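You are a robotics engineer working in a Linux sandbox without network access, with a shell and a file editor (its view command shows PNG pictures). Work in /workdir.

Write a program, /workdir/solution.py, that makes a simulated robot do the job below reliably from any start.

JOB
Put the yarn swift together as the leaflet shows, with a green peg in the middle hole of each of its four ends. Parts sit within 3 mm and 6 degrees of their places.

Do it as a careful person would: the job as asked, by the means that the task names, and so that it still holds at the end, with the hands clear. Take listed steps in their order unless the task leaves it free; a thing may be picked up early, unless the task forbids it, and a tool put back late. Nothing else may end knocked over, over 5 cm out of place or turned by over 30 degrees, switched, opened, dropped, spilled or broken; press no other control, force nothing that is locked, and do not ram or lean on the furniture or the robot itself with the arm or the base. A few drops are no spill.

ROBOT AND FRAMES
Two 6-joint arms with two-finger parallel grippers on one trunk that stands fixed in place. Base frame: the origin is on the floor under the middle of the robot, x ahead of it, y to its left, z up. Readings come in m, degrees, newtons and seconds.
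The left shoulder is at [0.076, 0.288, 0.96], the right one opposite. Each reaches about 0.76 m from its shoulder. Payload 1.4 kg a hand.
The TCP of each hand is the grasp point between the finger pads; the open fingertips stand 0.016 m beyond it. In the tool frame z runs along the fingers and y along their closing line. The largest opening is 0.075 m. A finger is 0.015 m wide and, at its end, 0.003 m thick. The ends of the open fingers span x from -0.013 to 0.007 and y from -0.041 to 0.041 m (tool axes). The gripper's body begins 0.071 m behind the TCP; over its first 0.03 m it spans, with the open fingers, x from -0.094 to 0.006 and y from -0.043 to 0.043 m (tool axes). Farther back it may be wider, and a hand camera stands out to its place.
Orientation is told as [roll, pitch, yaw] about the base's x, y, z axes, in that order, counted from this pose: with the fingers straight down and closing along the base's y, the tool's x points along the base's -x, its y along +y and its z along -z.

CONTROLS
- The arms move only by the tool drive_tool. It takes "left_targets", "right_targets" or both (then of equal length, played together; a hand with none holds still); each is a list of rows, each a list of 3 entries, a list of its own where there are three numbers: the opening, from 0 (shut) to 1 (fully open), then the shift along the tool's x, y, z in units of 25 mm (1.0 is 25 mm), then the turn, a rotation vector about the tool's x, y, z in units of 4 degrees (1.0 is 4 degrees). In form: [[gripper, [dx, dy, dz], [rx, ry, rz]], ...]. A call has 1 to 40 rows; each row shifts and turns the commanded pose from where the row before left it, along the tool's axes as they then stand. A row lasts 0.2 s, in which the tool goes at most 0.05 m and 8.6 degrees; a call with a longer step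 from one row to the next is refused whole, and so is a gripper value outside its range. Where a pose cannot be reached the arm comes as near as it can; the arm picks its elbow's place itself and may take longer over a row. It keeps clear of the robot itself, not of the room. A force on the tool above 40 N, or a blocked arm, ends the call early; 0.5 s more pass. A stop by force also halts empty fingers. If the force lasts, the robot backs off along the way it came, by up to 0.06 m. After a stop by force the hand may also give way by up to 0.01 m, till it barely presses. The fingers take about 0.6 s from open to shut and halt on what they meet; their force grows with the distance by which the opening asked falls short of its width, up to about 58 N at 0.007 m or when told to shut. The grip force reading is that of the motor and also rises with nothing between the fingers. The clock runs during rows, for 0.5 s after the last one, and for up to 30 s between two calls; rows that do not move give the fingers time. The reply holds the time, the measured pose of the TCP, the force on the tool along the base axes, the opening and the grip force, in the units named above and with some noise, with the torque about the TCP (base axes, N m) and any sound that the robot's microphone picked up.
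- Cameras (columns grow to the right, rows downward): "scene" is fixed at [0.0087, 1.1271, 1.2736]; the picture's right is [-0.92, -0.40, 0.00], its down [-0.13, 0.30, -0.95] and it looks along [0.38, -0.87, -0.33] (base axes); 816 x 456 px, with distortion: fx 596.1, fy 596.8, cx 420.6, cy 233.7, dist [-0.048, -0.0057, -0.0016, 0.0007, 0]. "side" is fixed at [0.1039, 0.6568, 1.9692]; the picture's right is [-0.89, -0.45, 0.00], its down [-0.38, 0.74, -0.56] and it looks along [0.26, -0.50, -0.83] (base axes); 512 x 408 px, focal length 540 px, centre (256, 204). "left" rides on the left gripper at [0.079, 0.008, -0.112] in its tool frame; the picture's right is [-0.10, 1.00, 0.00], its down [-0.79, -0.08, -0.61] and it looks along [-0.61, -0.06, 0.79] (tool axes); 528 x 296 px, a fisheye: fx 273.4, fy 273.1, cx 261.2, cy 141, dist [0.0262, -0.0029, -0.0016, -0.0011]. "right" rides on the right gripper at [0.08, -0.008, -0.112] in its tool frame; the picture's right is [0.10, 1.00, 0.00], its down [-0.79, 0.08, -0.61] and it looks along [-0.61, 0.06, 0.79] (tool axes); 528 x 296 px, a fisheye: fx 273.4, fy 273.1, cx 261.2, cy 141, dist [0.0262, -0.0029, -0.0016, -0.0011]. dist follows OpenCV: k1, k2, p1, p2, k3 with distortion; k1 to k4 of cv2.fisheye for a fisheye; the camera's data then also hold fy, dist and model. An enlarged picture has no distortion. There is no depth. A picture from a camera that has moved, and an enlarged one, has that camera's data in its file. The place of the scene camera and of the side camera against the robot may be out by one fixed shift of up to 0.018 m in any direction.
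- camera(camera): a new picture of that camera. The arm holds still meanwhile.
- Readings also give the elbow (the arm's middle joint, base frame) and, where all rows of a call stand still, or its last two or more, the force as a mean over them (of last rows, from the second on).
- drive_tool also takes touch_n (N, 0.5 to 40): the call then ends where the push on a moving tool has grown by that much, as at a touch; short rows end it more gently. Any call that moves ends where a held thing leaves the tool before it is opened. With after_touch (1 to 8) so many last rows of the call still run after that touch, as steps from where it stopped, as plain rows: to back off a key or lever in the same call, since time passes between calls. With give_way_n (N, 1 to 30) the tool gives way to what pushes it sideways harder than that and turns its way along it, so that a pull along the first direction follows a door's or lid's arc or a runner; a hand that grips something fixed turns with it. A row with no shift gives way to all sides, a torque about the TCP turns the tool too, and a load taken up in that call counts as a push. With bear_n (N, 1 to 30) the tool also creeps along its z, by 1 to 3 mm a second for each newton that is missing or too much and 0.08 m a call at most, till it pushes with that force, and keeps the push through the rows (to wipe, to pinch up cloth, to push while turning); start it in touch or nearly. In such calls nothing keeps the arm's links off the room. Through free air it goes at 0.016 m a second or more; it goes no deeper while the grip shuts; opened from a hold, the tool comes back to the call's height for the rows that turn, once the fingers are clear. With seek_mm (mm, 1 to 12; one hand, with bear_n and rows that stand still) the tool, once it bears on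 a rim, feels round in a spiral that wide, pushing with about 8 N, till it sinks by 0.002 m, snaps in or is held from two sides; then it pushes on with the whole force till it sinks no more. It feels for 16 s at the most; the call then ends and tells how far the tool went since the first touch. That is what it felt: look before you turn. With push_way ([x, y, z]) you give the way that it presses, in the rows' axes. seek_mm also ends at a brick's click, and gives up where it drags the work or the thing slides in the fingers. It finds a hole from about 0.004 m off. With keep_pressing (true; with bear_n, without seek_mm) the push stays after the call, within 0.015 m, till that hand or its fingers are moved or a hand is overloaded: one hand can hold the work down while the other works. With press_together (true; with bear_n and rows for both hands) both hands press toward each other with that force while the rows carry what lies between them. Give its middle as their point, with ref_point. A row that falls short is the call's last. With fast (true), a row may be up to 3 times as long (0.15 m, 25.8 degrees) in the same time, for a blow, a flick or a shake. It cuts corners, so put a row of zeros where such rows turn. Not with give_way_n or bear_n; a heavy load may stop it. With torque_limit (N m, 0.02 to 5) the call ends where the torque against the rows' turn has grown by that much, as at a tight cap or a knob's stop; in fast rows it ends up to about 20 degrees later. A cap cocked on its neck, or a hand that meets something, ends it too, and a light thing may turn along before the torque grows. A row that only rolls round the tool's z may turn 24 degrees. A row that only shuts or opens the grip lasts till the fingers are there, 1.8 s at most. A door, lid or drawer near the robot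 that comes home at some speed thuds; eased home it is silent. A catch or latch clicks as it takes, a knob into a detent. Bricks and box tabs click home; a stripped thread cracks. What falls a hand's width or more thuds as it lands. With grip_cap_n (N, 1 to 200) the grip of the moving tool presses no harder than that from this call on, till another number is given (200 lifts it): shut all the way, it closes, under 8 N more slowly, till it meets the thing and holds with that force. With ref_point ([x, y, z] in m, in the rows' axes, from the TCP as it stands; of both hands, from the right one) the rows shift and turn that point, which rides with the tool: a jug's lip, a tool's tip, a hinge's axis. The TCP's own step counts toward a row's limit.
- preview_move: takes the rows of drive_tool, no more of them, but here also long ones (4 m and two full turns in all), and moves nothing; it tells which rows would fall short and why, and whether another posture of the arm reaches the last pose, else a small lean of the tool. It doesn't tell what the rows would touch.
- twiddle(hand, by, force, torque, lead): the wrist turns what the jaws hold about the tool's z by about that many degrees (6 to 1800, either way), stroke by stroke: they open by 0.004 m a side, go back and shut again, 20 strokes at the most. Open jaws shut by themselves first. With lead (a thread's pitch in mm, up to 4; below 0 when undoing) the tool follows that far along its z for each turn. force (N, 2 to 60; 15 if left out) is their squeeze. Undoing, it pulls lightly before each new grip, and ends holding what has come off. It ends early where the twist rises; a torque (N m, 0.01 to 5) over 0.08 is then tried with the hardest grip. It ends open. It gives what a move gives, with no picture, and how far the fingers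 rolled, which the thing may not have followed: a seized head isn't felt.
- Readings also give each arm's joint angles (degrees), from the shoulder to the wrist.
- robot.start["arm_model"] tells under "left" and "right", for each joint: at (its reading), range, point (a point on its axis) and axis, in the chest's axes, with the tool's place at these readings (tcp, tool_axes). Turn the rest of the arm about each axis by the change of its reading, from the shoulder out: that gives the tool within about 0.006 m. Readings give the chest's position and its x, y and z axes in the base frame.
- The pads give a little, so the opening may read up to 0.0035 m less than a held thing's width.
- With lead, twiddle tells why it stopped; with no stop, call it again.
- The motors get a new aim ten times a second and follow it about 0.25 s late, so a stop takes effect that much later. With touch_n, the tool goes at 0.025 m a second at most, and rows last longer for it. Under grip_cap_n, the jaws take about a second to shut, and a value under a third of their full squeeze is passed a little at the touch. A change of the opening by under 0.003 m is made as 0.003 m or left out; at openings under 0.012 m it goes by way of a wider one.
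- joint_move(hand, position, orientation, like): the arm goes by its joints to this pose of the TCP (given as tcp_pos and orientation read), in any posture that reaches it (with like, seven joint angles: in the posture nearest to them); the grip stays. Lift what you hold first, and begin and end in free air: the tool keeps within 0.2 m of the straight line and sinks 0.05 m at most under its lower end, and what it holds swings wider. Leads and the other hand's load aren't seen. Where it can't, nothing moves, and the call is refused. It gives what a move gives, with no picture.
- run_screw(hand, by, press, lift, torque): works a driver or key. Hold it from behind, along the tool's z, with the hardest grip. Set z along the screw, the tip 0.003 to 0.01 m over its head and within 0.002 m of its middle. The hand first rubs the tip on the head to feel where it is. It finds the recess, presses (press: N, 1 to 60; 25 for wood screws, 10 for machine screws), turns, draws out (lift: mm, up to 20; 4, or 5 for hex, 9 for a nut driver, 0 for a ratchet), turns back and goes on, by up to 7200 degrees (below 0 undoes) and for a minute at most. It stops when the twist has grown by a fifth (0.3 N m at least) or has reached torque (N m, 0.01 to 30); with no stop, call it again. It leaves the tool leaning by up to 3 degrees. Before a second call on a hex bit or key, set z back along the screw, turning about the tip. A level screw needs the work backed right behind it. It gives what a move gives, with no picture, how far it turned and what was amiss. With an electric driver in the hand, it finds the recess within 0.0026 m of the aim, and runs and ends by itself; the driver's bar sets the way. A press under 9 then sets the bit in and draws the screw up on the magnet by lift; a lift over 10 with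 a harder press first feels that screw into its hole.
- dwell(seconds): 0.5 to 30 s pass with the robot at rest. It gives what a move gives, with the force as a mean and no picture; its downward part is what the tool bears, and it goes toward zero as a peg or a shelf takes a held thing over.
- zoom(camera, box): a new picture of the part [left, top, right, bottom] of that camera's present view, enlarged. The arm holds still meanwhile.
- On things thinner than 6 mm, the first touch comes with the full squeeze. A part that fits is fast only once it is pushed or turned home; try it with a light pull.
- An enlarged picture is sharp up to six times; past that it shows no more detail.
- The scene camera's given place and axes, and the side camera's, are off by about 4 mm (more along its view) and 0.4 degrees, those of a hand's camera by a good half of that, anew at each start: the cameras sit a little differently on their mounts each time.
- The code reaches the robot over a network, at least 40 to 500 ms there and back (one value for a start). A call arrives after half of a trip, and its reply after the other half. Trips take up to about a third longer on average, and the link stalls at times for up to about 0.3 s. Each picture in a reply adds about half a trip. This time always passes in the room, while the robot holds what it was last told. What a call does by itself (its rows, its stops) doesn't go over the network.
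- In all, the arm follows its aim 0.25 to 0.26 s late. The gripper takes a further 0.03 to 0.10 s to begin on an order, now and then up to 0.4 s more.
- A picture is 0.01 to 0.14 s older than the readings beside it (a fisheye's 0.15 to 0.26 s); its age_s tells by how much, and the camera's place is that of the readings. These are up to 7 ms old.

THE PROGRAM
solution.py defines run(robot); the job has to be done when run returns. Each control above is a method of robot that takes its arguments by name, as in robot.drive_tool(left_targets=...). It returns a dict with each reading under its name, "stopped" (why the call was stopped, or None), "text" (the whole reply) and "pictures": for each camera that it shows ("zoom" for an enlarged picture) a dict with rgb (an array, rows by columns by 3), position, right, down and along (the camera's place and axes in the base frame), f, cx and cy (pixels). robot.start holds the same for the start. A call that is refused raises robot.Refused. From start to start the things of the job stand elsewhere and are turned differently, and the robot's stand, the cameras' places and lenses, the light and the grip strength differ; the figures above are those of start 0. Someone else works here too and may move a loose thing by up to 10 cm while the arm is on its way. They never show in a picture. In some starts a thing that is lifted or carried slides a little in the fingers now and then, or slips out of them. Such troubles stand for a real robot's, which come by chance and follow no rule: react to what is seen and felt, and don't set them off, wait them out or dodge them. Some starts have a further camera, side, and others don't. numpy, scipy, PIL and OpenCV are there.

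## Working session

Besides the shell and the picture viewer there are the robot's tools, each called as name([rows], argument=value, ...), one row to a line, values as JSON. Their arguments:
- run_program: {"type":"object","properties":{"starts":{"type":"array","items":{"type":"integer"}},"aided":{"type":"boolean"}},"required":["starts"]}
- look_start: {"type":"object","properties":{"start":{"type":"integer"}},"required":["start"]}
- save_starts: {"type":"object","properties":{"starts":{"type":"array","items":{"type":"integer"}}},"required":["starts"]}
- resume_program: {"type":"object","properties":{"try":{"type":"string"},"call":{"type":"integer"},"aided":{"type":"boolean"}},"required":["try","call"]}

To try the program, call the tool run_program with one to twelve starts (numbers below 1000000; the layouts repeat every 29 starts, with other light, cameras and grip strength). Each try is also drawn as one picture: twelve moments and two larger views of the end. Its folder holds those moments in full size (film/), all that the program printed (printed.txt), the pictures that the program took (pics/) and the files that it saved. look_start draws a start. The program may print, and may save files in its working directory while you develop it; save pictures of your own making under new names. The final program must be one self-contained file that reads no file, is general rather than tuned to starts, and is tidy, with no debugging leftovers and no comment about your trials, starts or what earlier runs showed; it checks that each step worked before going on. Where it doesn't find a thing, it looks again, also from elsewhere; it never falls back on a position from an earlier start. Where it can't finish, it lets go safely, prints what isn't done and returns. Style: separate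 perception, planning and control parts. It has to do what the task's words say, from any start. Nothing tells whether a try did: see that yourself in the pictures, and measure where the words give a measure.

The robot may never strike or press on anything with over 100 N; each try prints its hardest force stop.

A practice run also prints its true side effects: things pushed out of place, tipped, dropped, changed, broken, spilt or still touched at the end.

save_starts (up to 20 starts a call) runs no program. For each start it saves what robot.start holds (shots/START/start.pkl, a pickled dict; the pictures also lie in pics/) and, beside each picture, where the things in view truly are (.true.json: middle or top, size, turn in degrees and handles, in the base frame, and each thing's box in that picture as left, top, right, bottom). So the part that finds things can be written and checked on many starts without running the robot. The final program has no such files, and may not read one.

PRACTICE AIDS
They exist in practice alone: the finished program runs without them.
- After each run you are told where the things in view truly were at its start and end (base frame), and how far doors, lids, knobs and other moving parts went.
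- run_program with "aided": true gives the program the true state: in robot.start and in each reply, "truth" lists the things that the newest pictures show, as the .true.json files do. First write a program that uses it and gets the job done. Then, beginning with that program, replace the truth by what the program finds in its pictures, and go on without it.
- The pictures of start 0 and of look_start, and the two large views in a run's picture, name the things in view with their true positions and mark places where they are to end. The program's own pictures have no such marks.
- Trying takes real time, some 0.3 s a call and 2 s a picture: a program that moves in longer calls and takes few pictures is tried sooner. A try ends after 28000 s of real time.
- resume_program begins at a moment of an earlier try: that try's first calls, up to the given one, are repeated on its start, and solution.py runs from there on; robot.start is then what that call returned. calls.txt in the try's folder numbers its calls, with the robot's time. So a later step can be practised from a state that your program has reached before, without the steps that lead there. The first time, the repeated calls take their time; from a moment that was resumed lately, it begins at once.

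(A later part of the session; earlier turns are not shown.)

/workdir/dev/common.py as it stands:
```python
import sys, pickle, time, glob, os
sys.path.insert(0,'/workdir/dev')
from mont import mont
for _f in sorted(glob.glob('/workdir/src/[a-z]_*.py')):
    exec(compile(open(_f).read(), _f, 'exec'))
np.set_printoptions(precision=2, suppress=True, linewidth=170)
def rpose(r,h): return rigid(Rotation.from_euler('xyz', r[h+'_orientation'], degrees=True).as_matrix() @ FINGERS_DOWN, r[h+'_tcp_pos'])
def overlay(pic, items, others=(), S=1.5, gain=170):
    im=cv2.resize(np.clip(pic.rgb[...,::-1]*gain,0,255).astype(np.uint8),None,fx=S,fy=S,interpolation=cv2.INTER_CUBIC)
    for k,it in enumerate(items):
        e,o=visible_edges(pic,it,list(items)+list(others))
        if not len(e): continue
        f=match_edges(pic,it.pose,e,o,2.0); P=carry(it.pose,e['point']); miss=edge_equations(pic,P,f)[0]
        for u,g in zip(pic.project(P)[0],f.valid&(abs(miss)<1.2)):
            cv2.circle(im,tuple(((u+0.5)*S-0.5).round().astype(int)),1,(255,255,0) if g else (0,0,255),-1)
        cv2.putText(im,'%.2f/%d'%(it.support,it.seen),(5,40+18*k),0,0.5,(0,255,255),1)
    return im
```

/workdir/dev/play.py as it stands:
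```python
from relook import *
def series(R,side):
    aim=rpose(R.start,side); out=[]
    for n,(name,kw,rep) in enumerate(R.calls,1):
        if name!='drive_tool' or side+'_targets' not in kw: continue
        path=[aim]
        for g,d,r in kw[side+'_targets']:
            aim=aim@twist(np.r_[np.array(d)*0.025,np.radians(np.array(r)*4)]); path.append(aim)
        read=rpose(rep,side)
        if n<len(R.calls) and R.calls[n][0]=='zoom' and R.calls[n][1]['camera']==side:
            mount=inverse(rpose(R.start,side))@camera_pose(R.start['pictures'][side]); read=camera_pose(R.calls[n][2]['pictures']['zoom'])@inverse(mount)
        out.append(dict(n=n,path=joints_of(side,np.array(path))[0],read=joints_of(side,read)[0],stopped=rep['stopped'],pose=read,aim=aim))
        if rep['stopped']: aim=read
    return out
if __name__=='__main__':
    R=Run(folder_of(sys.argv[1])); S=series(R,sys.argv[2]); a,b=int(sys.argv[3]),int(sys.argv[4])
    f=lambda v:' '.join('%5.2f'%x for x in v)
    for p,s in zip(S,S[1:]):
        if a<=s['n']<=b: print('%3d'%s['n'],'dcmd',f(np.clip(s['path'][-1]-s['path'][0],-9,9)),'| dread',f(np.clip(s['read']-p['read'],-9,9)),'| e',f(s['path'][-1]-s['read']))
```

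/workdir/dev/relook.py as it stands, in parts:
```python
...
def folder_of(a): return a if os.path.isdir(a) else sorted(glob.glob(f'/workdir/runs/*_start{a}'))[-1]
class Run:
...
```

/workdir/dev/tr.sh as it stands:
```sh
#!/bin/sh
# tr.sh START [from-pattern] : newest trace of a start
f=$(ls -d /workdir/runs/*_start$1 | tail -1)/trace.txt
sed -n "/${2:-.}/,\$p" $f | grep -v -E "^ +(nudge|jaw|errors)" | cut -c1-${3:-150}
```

```bash
cd /workdir; dev/tr.sh 2 . 170 | head -40;  dev/tr.sh 3 "STEP base" 170 | sed 's/ hand\[.*//' | awk '/miss r/{printf " %s", substr($0,9); next} {printf "\n%s", $0}' | cut -c1-120
```

```text
  #3 r p196 p292 p394 p486 di83 W[-48 -6]
      p1[0.353 -0.140 0.764]y-1l1.6 p2[0.445 -0.138 0.764]y-1l1.4 p3[0.360 -0.236 0.764]y-1l2.0 p4[0.452 -0.232 0.764]y-0l1.2 di[0.512 -0.179 0.746]y-0l6.7
  #6 l B189 ba98 ft99 lo91 up99 W[2 5]
      B1[0.490 0.422 0.746]y1l0.3 ba[0.543 0.057 0.749]y13l0.0 ft[0.493 0.342 0.763]y1l0.0 lo[0.491 0.422 0.763]y1l0.0 up[0.490 0.502 0.763]y1l0.0
  #9 r 
      
  #12 l ba98 ft98 W[1 -4]
      ba[0.544 0.047 0.749]y14l0.0 ft[0.490 0.333 0.763]y1l0.0
  #15 r p283 p495 di99 W[-40 -7]
      p2[0.460 -0.143 0.764]y-1l1.2 p4[0.467 -0.239 0.764]y-0l1.9 di[0.530 -0.183 0.745]y-0l6.4
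  #18 l ba91 ft99 lo97 up99 W[1 3]
      ba[0.542 0.056 0.749]y13l0.0 ft[0.492 0.340 0.763]y1l0.0 lo[0.490 0.420 0.763]y1l0.0 up[0.489 0.500 0.763]y1l0.0
  #21 r 
      
   !! 23 left hand out of reach, approached as far as the arm can: row 9 (row 9: the arm would meet the robot's body; short by 0.003 m and 1.0 degrees)
  #24 l 
      
  #27 r p459 W[-8 -17]
      p4[0.492 -0.249 0.764]y-0l3.3
  #30 l ba93 ft99 W[2 -2]
      ba[0.543 0.050 0.749]y13l0.0 ft[0.492 0.335 0.763]y1l0.0
  #33 r p492 di99 W[-29 5]
      p4[0.473 -0.229 0.764]y-0l3.7 di[0.538 -0.173 0.747]y-0l3.6
  #36 l ft99 lo73 up99 W[1 2]
      ft[0.492 0.340 0.763]y1l0.0 lo[0.491 0.419 0.763]y1l0.0 up[0.489 0.499 0.763]y1l0.0
  #39 r 
      
  #42 l B269 W[-5 -3]
      B2[0.496 -0.195 0.747]y-0l0.4
STEP base seat [0.450 0.075 0.749] yaw 0
TAKE base #42 t=106.4 left tilt 15 x-48 spins 0 0 cost 2 at [0.543 0.050 0.749]
  #45 l ba99 W[-1 1] grasp[15.0 8.6 55.1][1.0 1.6 0.2]
  #47 l ba96 W[-2 0] grasp[5.4 12.5 21.0][0.7 1.0 0.4]
  #49 l ba80 W[-1 -1] grasp[5.4 10.5 17.2][-0.8 0.4 -0.0]
  #51 l 
SEARCH base
  #53 l 
      
  #55 l 
      

STEP base seat [0.465 0.030 0.749] yaw 0
TAKE base #9 t=24.3 left tilt 15 x-48 spins 0 0 cost 1 at [0.527 0.138 0.749]
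  #13 l ba71 ft94 lo86 di92 W[4 -8] grasp[-15.3 -25.3 68.9][0.2 -0.6 -0.0]
  #15 l ba98 ft90 lo98 W[13 -6] grasp[-4.2 -5.5 28.0][0.4 -0.4 -0.4]
  #17 l ba97 ft94 lo99 W[12 -5] grasp[1.1 -0.2 3.8][-0.0 -0.2 -0.3]
  #19 l ba96 ft98 lo99 W[12 -5] grasp[1.0 -0.0 -0.8][-0.2 -0.0 0.1]
  #22 l ba97 ft94 lo98 W[12 -6] seat[73.2 134.1 30.6][0.8 1.2 -2.5]
  #24 l ba99 di99 W[-22 -16] seat[-6.0 3.4 24.2][0.2 1.1 -0.3]
  #26 l ba99 di99 W[-20 -17] seat[1.8 -1.6 4.7][-0.6 -0.2 0.1]
    press 3
  #29 l ba95 di99 W[-19 -18] seat[1.5 -1.0 0.8][-0.3 0.6 0.1]
  #32 l ba99 di99 W[-19 -18] sits[0.8 1.5 1.1 0.1]
STEP cross foot seat [0.466 0.029 0.749] yaw 90
TAKE cross foot #32 t=60.7 left tilt 15 x-48 spins 0 180 cost 3 at [0.541 0.275 0.763]
  #35 l ft99 lo96 up99 W[8 -3] grasp[12.6 -3.3 63.6][-0.0 0.2 -0.1]
  #37 l ft99 lo97 up99 W[7 -4] grasp[1.3 1.9 30.6][-0.0 0.1 -0.0]
  #39 l ft99 lo97 up95 W[7 -4] grasp[0.5 1.9 2.0][0.0 0.1 -0.0]
  #41 l ft99 lo99 up99 W[6 -5] grasp[-0.3 2.0 -1.8][-0.0 0.1 0.5]
  #43 l ft98 lo98 up97 W[7 -5] grasp[-0.7 -0.1 -1.9][0.0 0.1 0.1]
  #46 l ft99 lo98 up98 W[8 -6] seat[-246.3 55.4 45.9][-0.8 1.1 87.9]
  #48 l ba99 ft95 W[1 -17] seat[-11.7 -8.0 78.0][-0.7 0.8 0.5] miss r/t [-11.8 -7.9] host lean 0.0 z 749.0
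  #50 l ba99 ft96 di57 W[0 -18] seat[1.7 -2.4 62.3][-0.4 0.0 -0.3] miss r/t [1.8 -2.4] host lean 0.0 z 749.0
  #52 l ba99 ft96 di58 W[0 -17] seat[3.5 -0.3 56.1][-0.4 0.0 -0.4] miss r/t [3.5 -0.3] host lean 0.0 z 749.0
  #54 l ba99 ft93 W[1 -15] seat[1.6 -1.3 50.8][-0.2 -0.0 -0.2] miss r/t [1.6 -1.3] host lean 0.0 z 749.0
  #56 l ba99 ft91 di66 W[1 -15] seat[1.8 -1.0 50.8][-0.3 -0.5 -0.3] miss r/t [1.8 -1.0] host lean 0.0 z 749.0
  #58 l ba99 ft93 W[1 -14] seat[1.0 0.4 50.8][-0.0 -0.7 -0.4] miss r/t [1.0 0.4] host lean 0.0 z 749.0
  #60 l ba99 ft96 W[1 -14] seat[1.0 0.9 50.9][0.0 -0.9 -0.4] miss r/t [1.0 0.9] host lean 0.0 z 749.0
  #62 l ba99 ft95 W[1 -14] seat[1.1 1.1 50.8][0.3 -1.2 -0.4] miss r/t [1.0 1.1] host lean 0.0 z 749.0
  #64 l ba99 ft95 di59 W[0 -16] seat[-3.9 -1.7 52.7][-0.8 -0.1 -0.1] miss r/t [-3.9 -1.7] host lean 0.0 z 749.0
  #66 l ba99 ft91 di58 W[-0 -16] seat[-1.1 3.3 57.3][0.3 -0.3 0.5] miss r/t [-1.0 3.3] host lean 0.0 z 749.0
  #68 l ba99 ft93 W[-0 -16] seat[0.7 -0.6 54.6][0.2 0.1 -0.1] miss r/t [0.7 -0.6] host lean 0.0 z 749.0
  #70 l ba99 ft95 W[0 -15] seat[1.5 0.3 52.4][0.4 -0.1 -0.1] miss r/t [1.5 0.3] host lean 0.0 z 749.0
  #72 l ba99 ft93 W[1 -15] seat[0.3 -1.1 52.1][-0.0 0.2 -0.2] miss r/t [0.3 -1.1] host lean 0.0 z 749.0
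  #74 l ba99 ft91 di62 W[0 -16] seat[0.8 -0.6 50.7][0.1 0.2 -0.1] miss r/t [0.8 -0.6] host lean 0.0 z 749.0
  #76 l ba99 ft93 di68 W[1 -14] seat[1.3 0.1 50.7][0.2 0.1 -0.2] miss r/t [1.3 0.1] host lean 0.0 z 749.0
  #78 l ba99 ft96 di60 W[0 -15] seat[0.9 0.5 50.7][0.2 -0.1 -0.3] miss r/t [0.9 0.5] host lean 0.0 z 749.0
  #80 l ba99 ft91 W[0 -14] seat[1.0 0.5 50.8][0.4 -0.2 -0.3] miss r/t [1.0 0.5] host lean 0.0 z 749.0
  #82 l ba99 ft89 W[1 -15] seat[1.0 0.4 50.8][0.3 -0.4 -0.3] miss r/t [1.0 0.4] host lean 0.0 z 749.0
  #84 l ba99 ft97 W[1 -15] seat[-0.9 0.0 57.4][-0.3 -0.1 -0.0] miss r/t [-0.9 0.0] host lean 0.0 z 749.0
  #86 l ba99 ft95 W[1 -15] seat[-0.5 0.6 57.6][-0.2 -0.2 0.0] miss r/t [-0.5 0.6] host lean 0.0 z 749.0
  #88 l ba99 ft95 W[0 -16] seat[-0.9 3.4 55.5][0.5 0.1 0.1] miss r/t [-0.9 3.4] host lean 0.0 z 749.0
  #90 l ba99 ft96 W[0 -16] seat[-1.7 -0.5 51.8][-0.1 0.2 0.1] miss r/t [-1.7 -0.5] host lean 0.0 z 749.0
  #92 l ba99 ft95 W[-0 -16] seat[1.3 1.4 50.7][0.4 -0.2 0.2] miss r/t [1.3 1.4] host lean 0.0 z 749.0
  #94 l ba99 ft91 W[-0 -16] seat[1.4 1.3 50.7][0.6 -0.3 0.2] miss r/t [1.3 1.3] host lean 0.0 z 749.0
  #96 l ba99 ft93 W[-0 -16] seat[1.4 1.3 50.8][1.0 -0.6 0.2] miss r/t [1.4 1.3] host lean 0.0 z 749.0
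  #98 l ba99 ft91 di56 W[-0 -16] seat[1.5 1.4 50.9][1.2 -0.7 0.2] miss r/t [1.5 1.4] host lean 0.0 z 749.0
  #100 l ba99 ft98 W[0 -16] seat[-1.8 -2.3 56.8][-0.0 0.1 0.2] miss r/t [-1.8 -2.3] host lean 0.0 z 749.0
  #102 l ba99 ft89 W[1 -16] seat[0.6 1.0 58.3][0.3 -0.3 0.2] miss r/t [0.6 1.0] host lean 0.0 z 749.0
  #104 l ba99 ft93 W[0 -16] seat[0.2 0.3 54.4][-0.1 0.1 -0.2] miss r/t [0.2 0.3] host lean 0.0 z 749.0
  #106 l ba99 ft99 W[0 -16] seat[0.2 0.0 50.4][0.1 -0.0 -0.2] miss r/t [0.2 0.0] host lean 0.0 z 749.0
  #108 l ba99 ft98 W[0 -16] seat[0.2 0.0 50.3][0.2 -0.0 -0.1] miss r/t [0.2 0.0] host lean 0.0 z 749.0
  #110 l ba99 ft95 W[0 -16] seat[0.1 0.1 50.3][0.1 -0.0 -0.1] miss r/t [0.1 0.1] host lean 0.0 z 749.0
  #112 l ba99 ft98 di62 W[0 -16] seat[0.1 0.1 50.3][0.2 0.0 -0.1] miss r/t [0.1 0.1] host lean 0.0 z 749.0
  #114 l ba99 ft97 W[0 -16] seat[0.1 0.1 50.1][0.2 0.1 -0.1] miss r/t [0.1 0.1] host lean 0.0 z 749.0
  #116 l ba99 ft96 W[0 -16] seat[-1.8 -2.3 52.7][-0.7 0.4 -0.3] miss r/t [-1.8 -2.3] host lean 0.0 z 749.0
  #118 l ba99 ft93 W[0 -16] seat[0.9 1.4 56.9][0.2 -0.2 0.3] miss r/t [0.9 1.4] host lean 0.0 z 749.0
  #120 l ba99 ft95 di65 W[-1 -17] seat[-0.0 0.4 56.5][-0.0 -0.0 -0.2] miss r/t [-0.0 0.4] host lean 0.0 z 749.0
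  #122 l ba99 ft96 W[-0 -16] seat[0.8 1.2 52.1][0.4 -0.2 -0.2] miss r/t [0.8 1.2] host lean 0.0 z 749.0
  #124 l ba99 ft91 di62 W[-1 -17] seat[-0.7 -0.3 51.2][0.1 0.1 -0.2] miss r/t [-0.7 -0.3] host lean 0.0 z 749.0
  #126 l ba99 ft99 W[-1 -17] seat[-0.6 0.3 49.4][0.2 0.0 -0.0] miss r/t [-0.6 0.3] host lean 0.0 z 749.0
END real 238s cpu 32s calls 128
```

```bash
cd /workdir; python3 dev/relook.py s3 106 96 126 s2 45 49 51
```

```text
106 ['base', 'cross foot'] 3 0.98/212 | 1.00/208 0.99/212 0.47/30 | 1.00/208 0.99/212
96 ['base', 'cross foot'] 3 0.93/212 | 1.00/211 0.93/212 0.47/30 | 1.00/211 0.93/212
126 ['base', 'cross foot'] 3 0.96/214 | 1.00/207 0.99/214 0.54/28 | 1.00/207 0.99/214
45 ['base'] 3 0.99/385 | 0.99/385 | 0.99/385
49 ['base'] 1 0.80/400
51 [] 3 0.01/381 | 0.36/248 | 0.36/248
```

View /workdir/dev/m1.png

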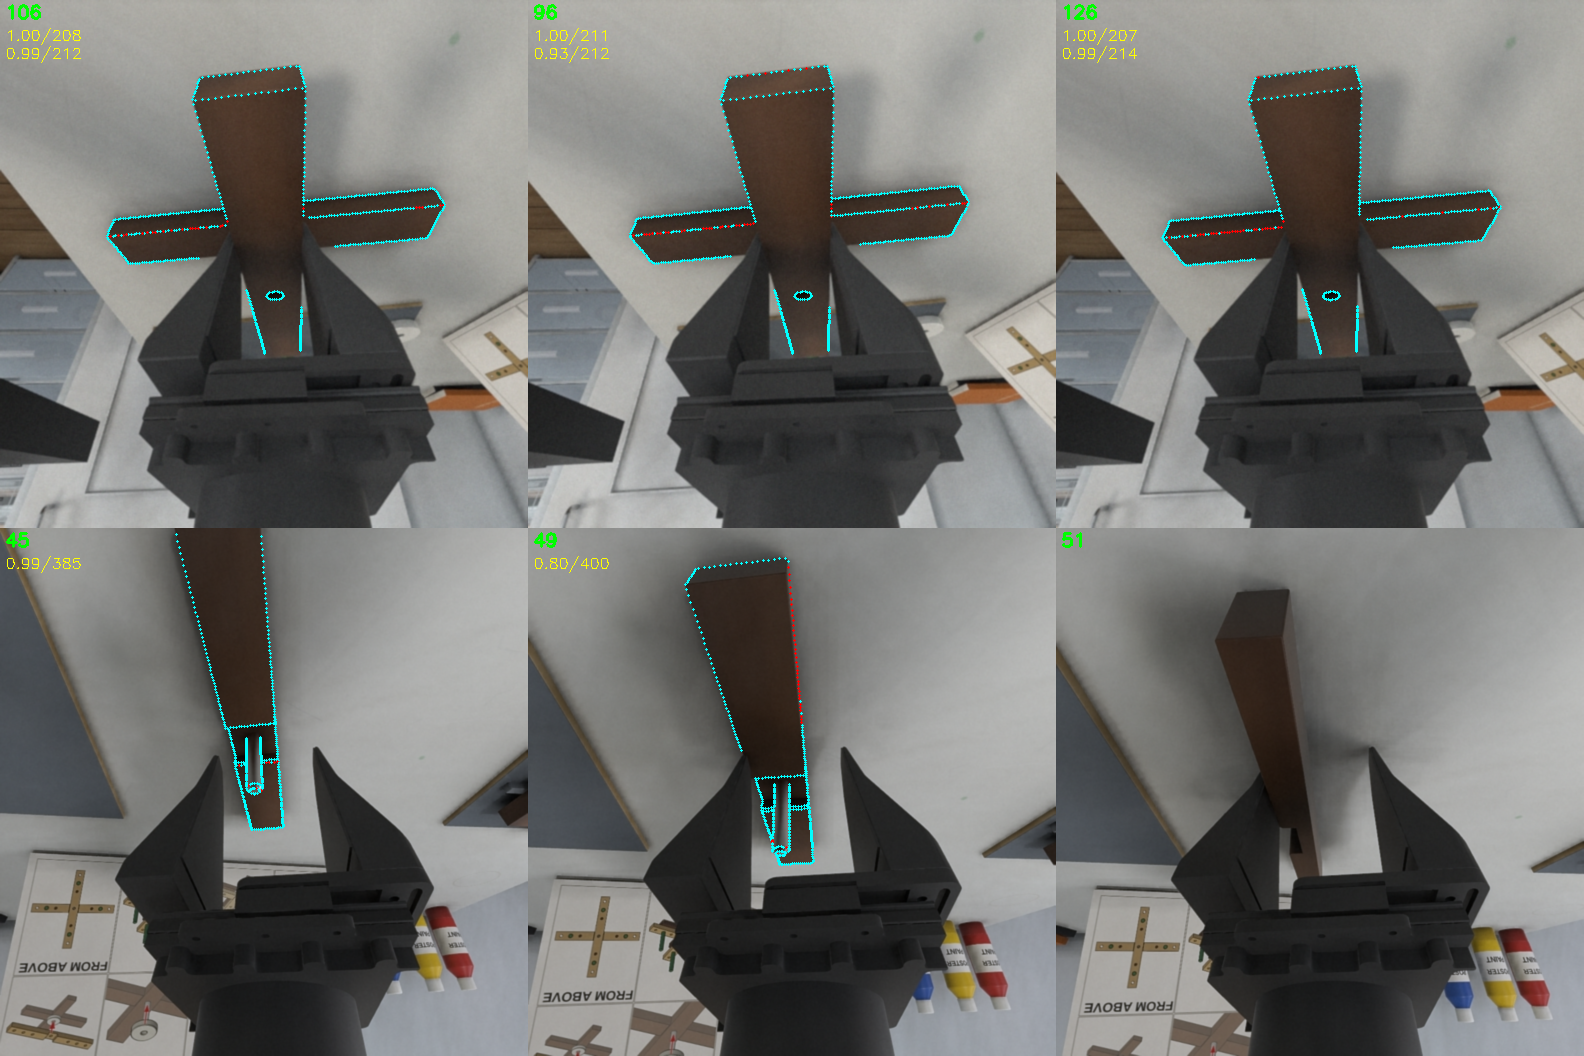

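```bash
cd /workdir; sed -n '/#42/,/#53/p' runs/020_start2/trace.txt | cut -c1-150; cd dev; python3 play.py 2 left 16 52; python3 - <<'EOF'
from play import *
R=Run(folder_of('2'))
for s in series(R,'left'):
    if 20<s['n']<52: print(s['n'],s['read'],s['stopped'],(s['aim']-s['pose'])[:3,3]*1000, R.calls[s['n']-1][2]['left_force'])
EOF
```

```text
  #42 l B269 W[-5 -3]
      B2[0.496 -0.195 0.747]y-0l0.4
      errors[-0.9 0.3 -0.5 2.0 2.2 -0.6 -0.1 0.1 0.1 0.1 0.1 -0.0 -2.2 0.6 0.1]
STEP base seat [0.450 0.075 0.749] yaw 0
TAKE base #42 t=106.4 left tilt 15 x-48 spins 0 0 cost 2 at [0.543 0.050 0.749]
     jaw 52 -> 52.1
  #45 l ba99 W[-1 1] grasp[15.0 8.6 55.1][1.0 1.6 0.2]
     nudge err[1.3 11.0 -5.2] lag[-6.0 -6.0 11.0] F[1 -0 -0] w52.1
  #47 l ba96 W[-2 0] grasp[5.4 12.5 21.0][0.7 1.0 0.4]
     nudge err[3.6 10.1 15.4] lag[-6.0 -6.0 16.3] F[3 -2 6] w52.1
  #49 l ba80 W[-1 -1] grasp[5.4 10.5 17.2][-0.8 0.4 -0.0]
     nudge err[3.7 1.8 -0.7] lag[-6.0 -6.0 1.3] F[-4 2 2] w52.1
  #51 l 
SEARCH base
  #53 l 
 17 dcmd -9.00  9.00 -9.00 -9.00  2.01  9.00 | dread -9.00  9.00 -9.00 -9.00  1.64  9.00 | e -0.07  0.60 -0.73  0.37  0.07  0.05
 19 dcmd  9.00 -9.00  9.00  9.00 -1.80 -9.00 | dread  9.00 -9.00  9.00  9.00 -1.42 -9.00 | e  0.36 -0.27  0.06  0.40 -0.30 -0.46
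 23 dcmd -9.00 -9.00  9.00 -2.90  2.22  9.00 | dread -9.00 -9.00  9.00 -3.12  0.34  7.68 | e -4.75 -5.48  2.35  0.62  1.58  3.69
 25 dcmd  9.00  9.00 -9.00  3.00 -2.22 -9.00 | dread  9.00  9.00 -9.00  4.91  0.76 -7.45 | e -0.25 -4.78  3.86 -1.28 -1.40 -0.67
 29 dcmd -9.00  9.00 -9.00 -9.00  2.03  9.00 | dread -9.00  9.00 -9.00 -9.00 -0.32  9.00 | e -2.65 -3.56  3.40 -2.43  0.95  1.18
 31 dcmd  9.00 -9.00  9.00  9.00 -2.53 -9.00 | dread  9.00 -9.00  9.00  9.00 -0.17 -9.00 | e -0.45 -5.01  3.70 -1.00 -1.40 -0.18
 35 dcmd -2.83  9.00 -9.00 -9.00  2.03  9.00 | dread -2.30  9.00 -9.00 -9.00  1.84  9.00 | e -0.98 -4.01  4.66 -2.98 -1.22  0.46
 37 dcmd  2.95 -9.00  9.00  9.00 -1.47 -9.00 | dread  2.23 -9.00  9.00  9.00 -1.06 -9.00 | e -0.27 -4.91  3.75 -0.78 -1.62 -0.91
 41 dcmd -9.00  6.81 -3.23 -9.00  2.04  9.00 | dread -9.00  5.03 -1.90 -9.00 -1.65  8.05 | e -4.50 -3.13  2.42 -2.02  2.07  2.59
 43 dcmd -0.00  0.00 -0.00  0.00  0.00  0.00 | dread -0.03  0.40 -0.21 -0.20 -0.00 -0.06 | e -4.47 -3.54  2.63 -1.81  2.07  2.65
 44 dcmd  9.00  9.00 -9.00 -6.73  9.00  9.00 | dread  9.00  9.00 -9.00 -5.89  9.00  9.00 | e -2.27 -3.60  4.44 -2.65  0.87  1.10
 46 dcmd -0.84 -2.15  9.00 -9.00  0.39  0.63 | dread -0.75 -2.02  9.00 -9.00  0.22  0.61 | e -2.37 -3.73  3.52 -2.44  1.04  1.13
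 48 dcmd -0.14  1.37  2.11 -3.65 -0.42 -0.12 | dread -0.24 -0.29  1.76 -2.43 -0.18 -0.22 | e -2.28 -2.07  3.87 -3.66  0.80  1.23
 50 dcmd -0.39  2.45 -0.56 -1.26  0.78  0.28 | dread -0.91  2.14  0.18 -3.15  0.05  0.42 | e -1.76 -1.77  3.12 -1.77  1.53  1.09
 52 dcmd  4.89 -9.00  9.00  9.00 -9.00 -9.00 | dread  5.46 -9.00  9.00  9.00 -9.00 -9.00 | e -2.33 -4.18  3.67 -2.44  0.66  1.07
23 [ -2.64 -55.66 133.48  73.02  -3.29  -2.42] None [-10.64  -5.85  -5.68] [1.1, 1.6, 2.9]
25 [ 12.5  -13.75 106.62  77.93  -2.53  -9.87] None [-11.25  -6.99  -2.12] [-2.1, -0.9, -1.4]
29 [-20.85  13.62  92.23  45.14  -2.85  -0.21] None [-11.93 -13.55   7.8 ] [-2.6, 0.9, -0.3]
31 [ 13.   -13.6  106.74  77.66  -3.02 -10.36] None [-11.91  -8.32  -0.63] [1.1, -0.3, 1.1]
35 [10.7  21.68 81.24 47.68 -1.18  0.53] None [ -6.04 -12.79   6.91] [-2.0, -0.7, 0.1]
37 [ 12.93 -13.68 106.65  77.27  -2.24  -9.98] None [-12.91  -8.    -1.22] [-0.5, 0.3, 0.4]
41 [-39.56  -8.64 104.74  64.73  -3.89  -1.94] None [-14.06 -10.06   2.4 ] [0.1, 0.4, -0.2]
43 [-39.59  -8.24 104.53  64.53  -3.9   -2.  ] None [-15.55  -8.72   2.96] [-0.6, 0.1, 0.3]
44 [-27.94  60.73  49.51  58.64   7.24  42.85] None [ -9.9  -15.67  11.01] [-4.1, 2.4, -0.7]
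46 [-28.69  58.72  61.21  48.4    7.46  43.46] None [ -7.07 -17.29  16.34] [0.6, -0.4, -0.3]
48 [-28.93  58.42  62.96  45.97   7.29  43.24] None [ -8.72 -16.3    1.35] [3.1, -1.8, 6.1]
50 [-29.84  60.57  63.15  42.82   7.34  43.66] None [-9.49 -8.04  1.49] [-4.5, 2.0, 2.4]
```

```bash
cd /workdir; ls; wc -l src/*.py dev/*.py; cat build.sh; ls runs | tail -30
```

```text
bak
build.sh
dev
pics
runs
shots
solution.py
src
start0
summ.py
   412 src/a_geometry.py
   553 src/b_perception.py
   174 src/c_planning.py
   116 src/d_control.py
   288 src/e_job.py
     9 dev/c2.py
    21 dev/col.py
    17 dev/common.py
    10 dev/crop.py
    16 dev/e1.py
    19 dev/e2.py
    18 dev/e3.py
    39 dev/e4.py
    12 dev/e5.py
    11 dev/e6.py
    13 dev/e7.py
    69 dev/fit0.py
    25 dev/fr.py
    20 dev/fr2.py
    29 dev/kin0.py
    58 dev/lib0.py
    12 dev/lint.py
    14 dev/mont.py
    36 dev/p_friction.py
    30 dev/p_noise.py
    29 dev/pg.py
    29 dev/pg2.py
    19 dev/play.py
     7 dev/play2.py
     7 dev/play3.py
    11 dev/play4.py
     8 dev/play5.py
    11 dev/plot.py
    37 dev/relook.py
    39 dev/replay.py
    26 dev/t1.py
    36 dev/t10.py
    41 dev/t2.py
    24 dev/t3.py
    29 dev/t4.py
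    35 dev/t5.py
     5 dev/t6.py
    23 dev/t7.py
     8 dev/t8.py
    17 dev/t9.py
    84 dev/z_debug.py
  2546 total
#!/bin/sh
# build.sh [final]
cd /workdir; cat src/[a-z]_*.py > solution.py
[ "$1" = final ] || cat dev/z_debug.py >> solution.py
python3 -c "import ast;ast.parse(open('/workdir/solution.py').read())"
002_start0
004_start0
005_start0
006_start0
007_start10
007_start12
007_start2
008_start0
009_start0
010_start0
011_start0
012_start0
013_start0
014_start0
015_start0
016_start0
017_start0
018_start0
019_start0
020_start0
020_start2
020_start3
```

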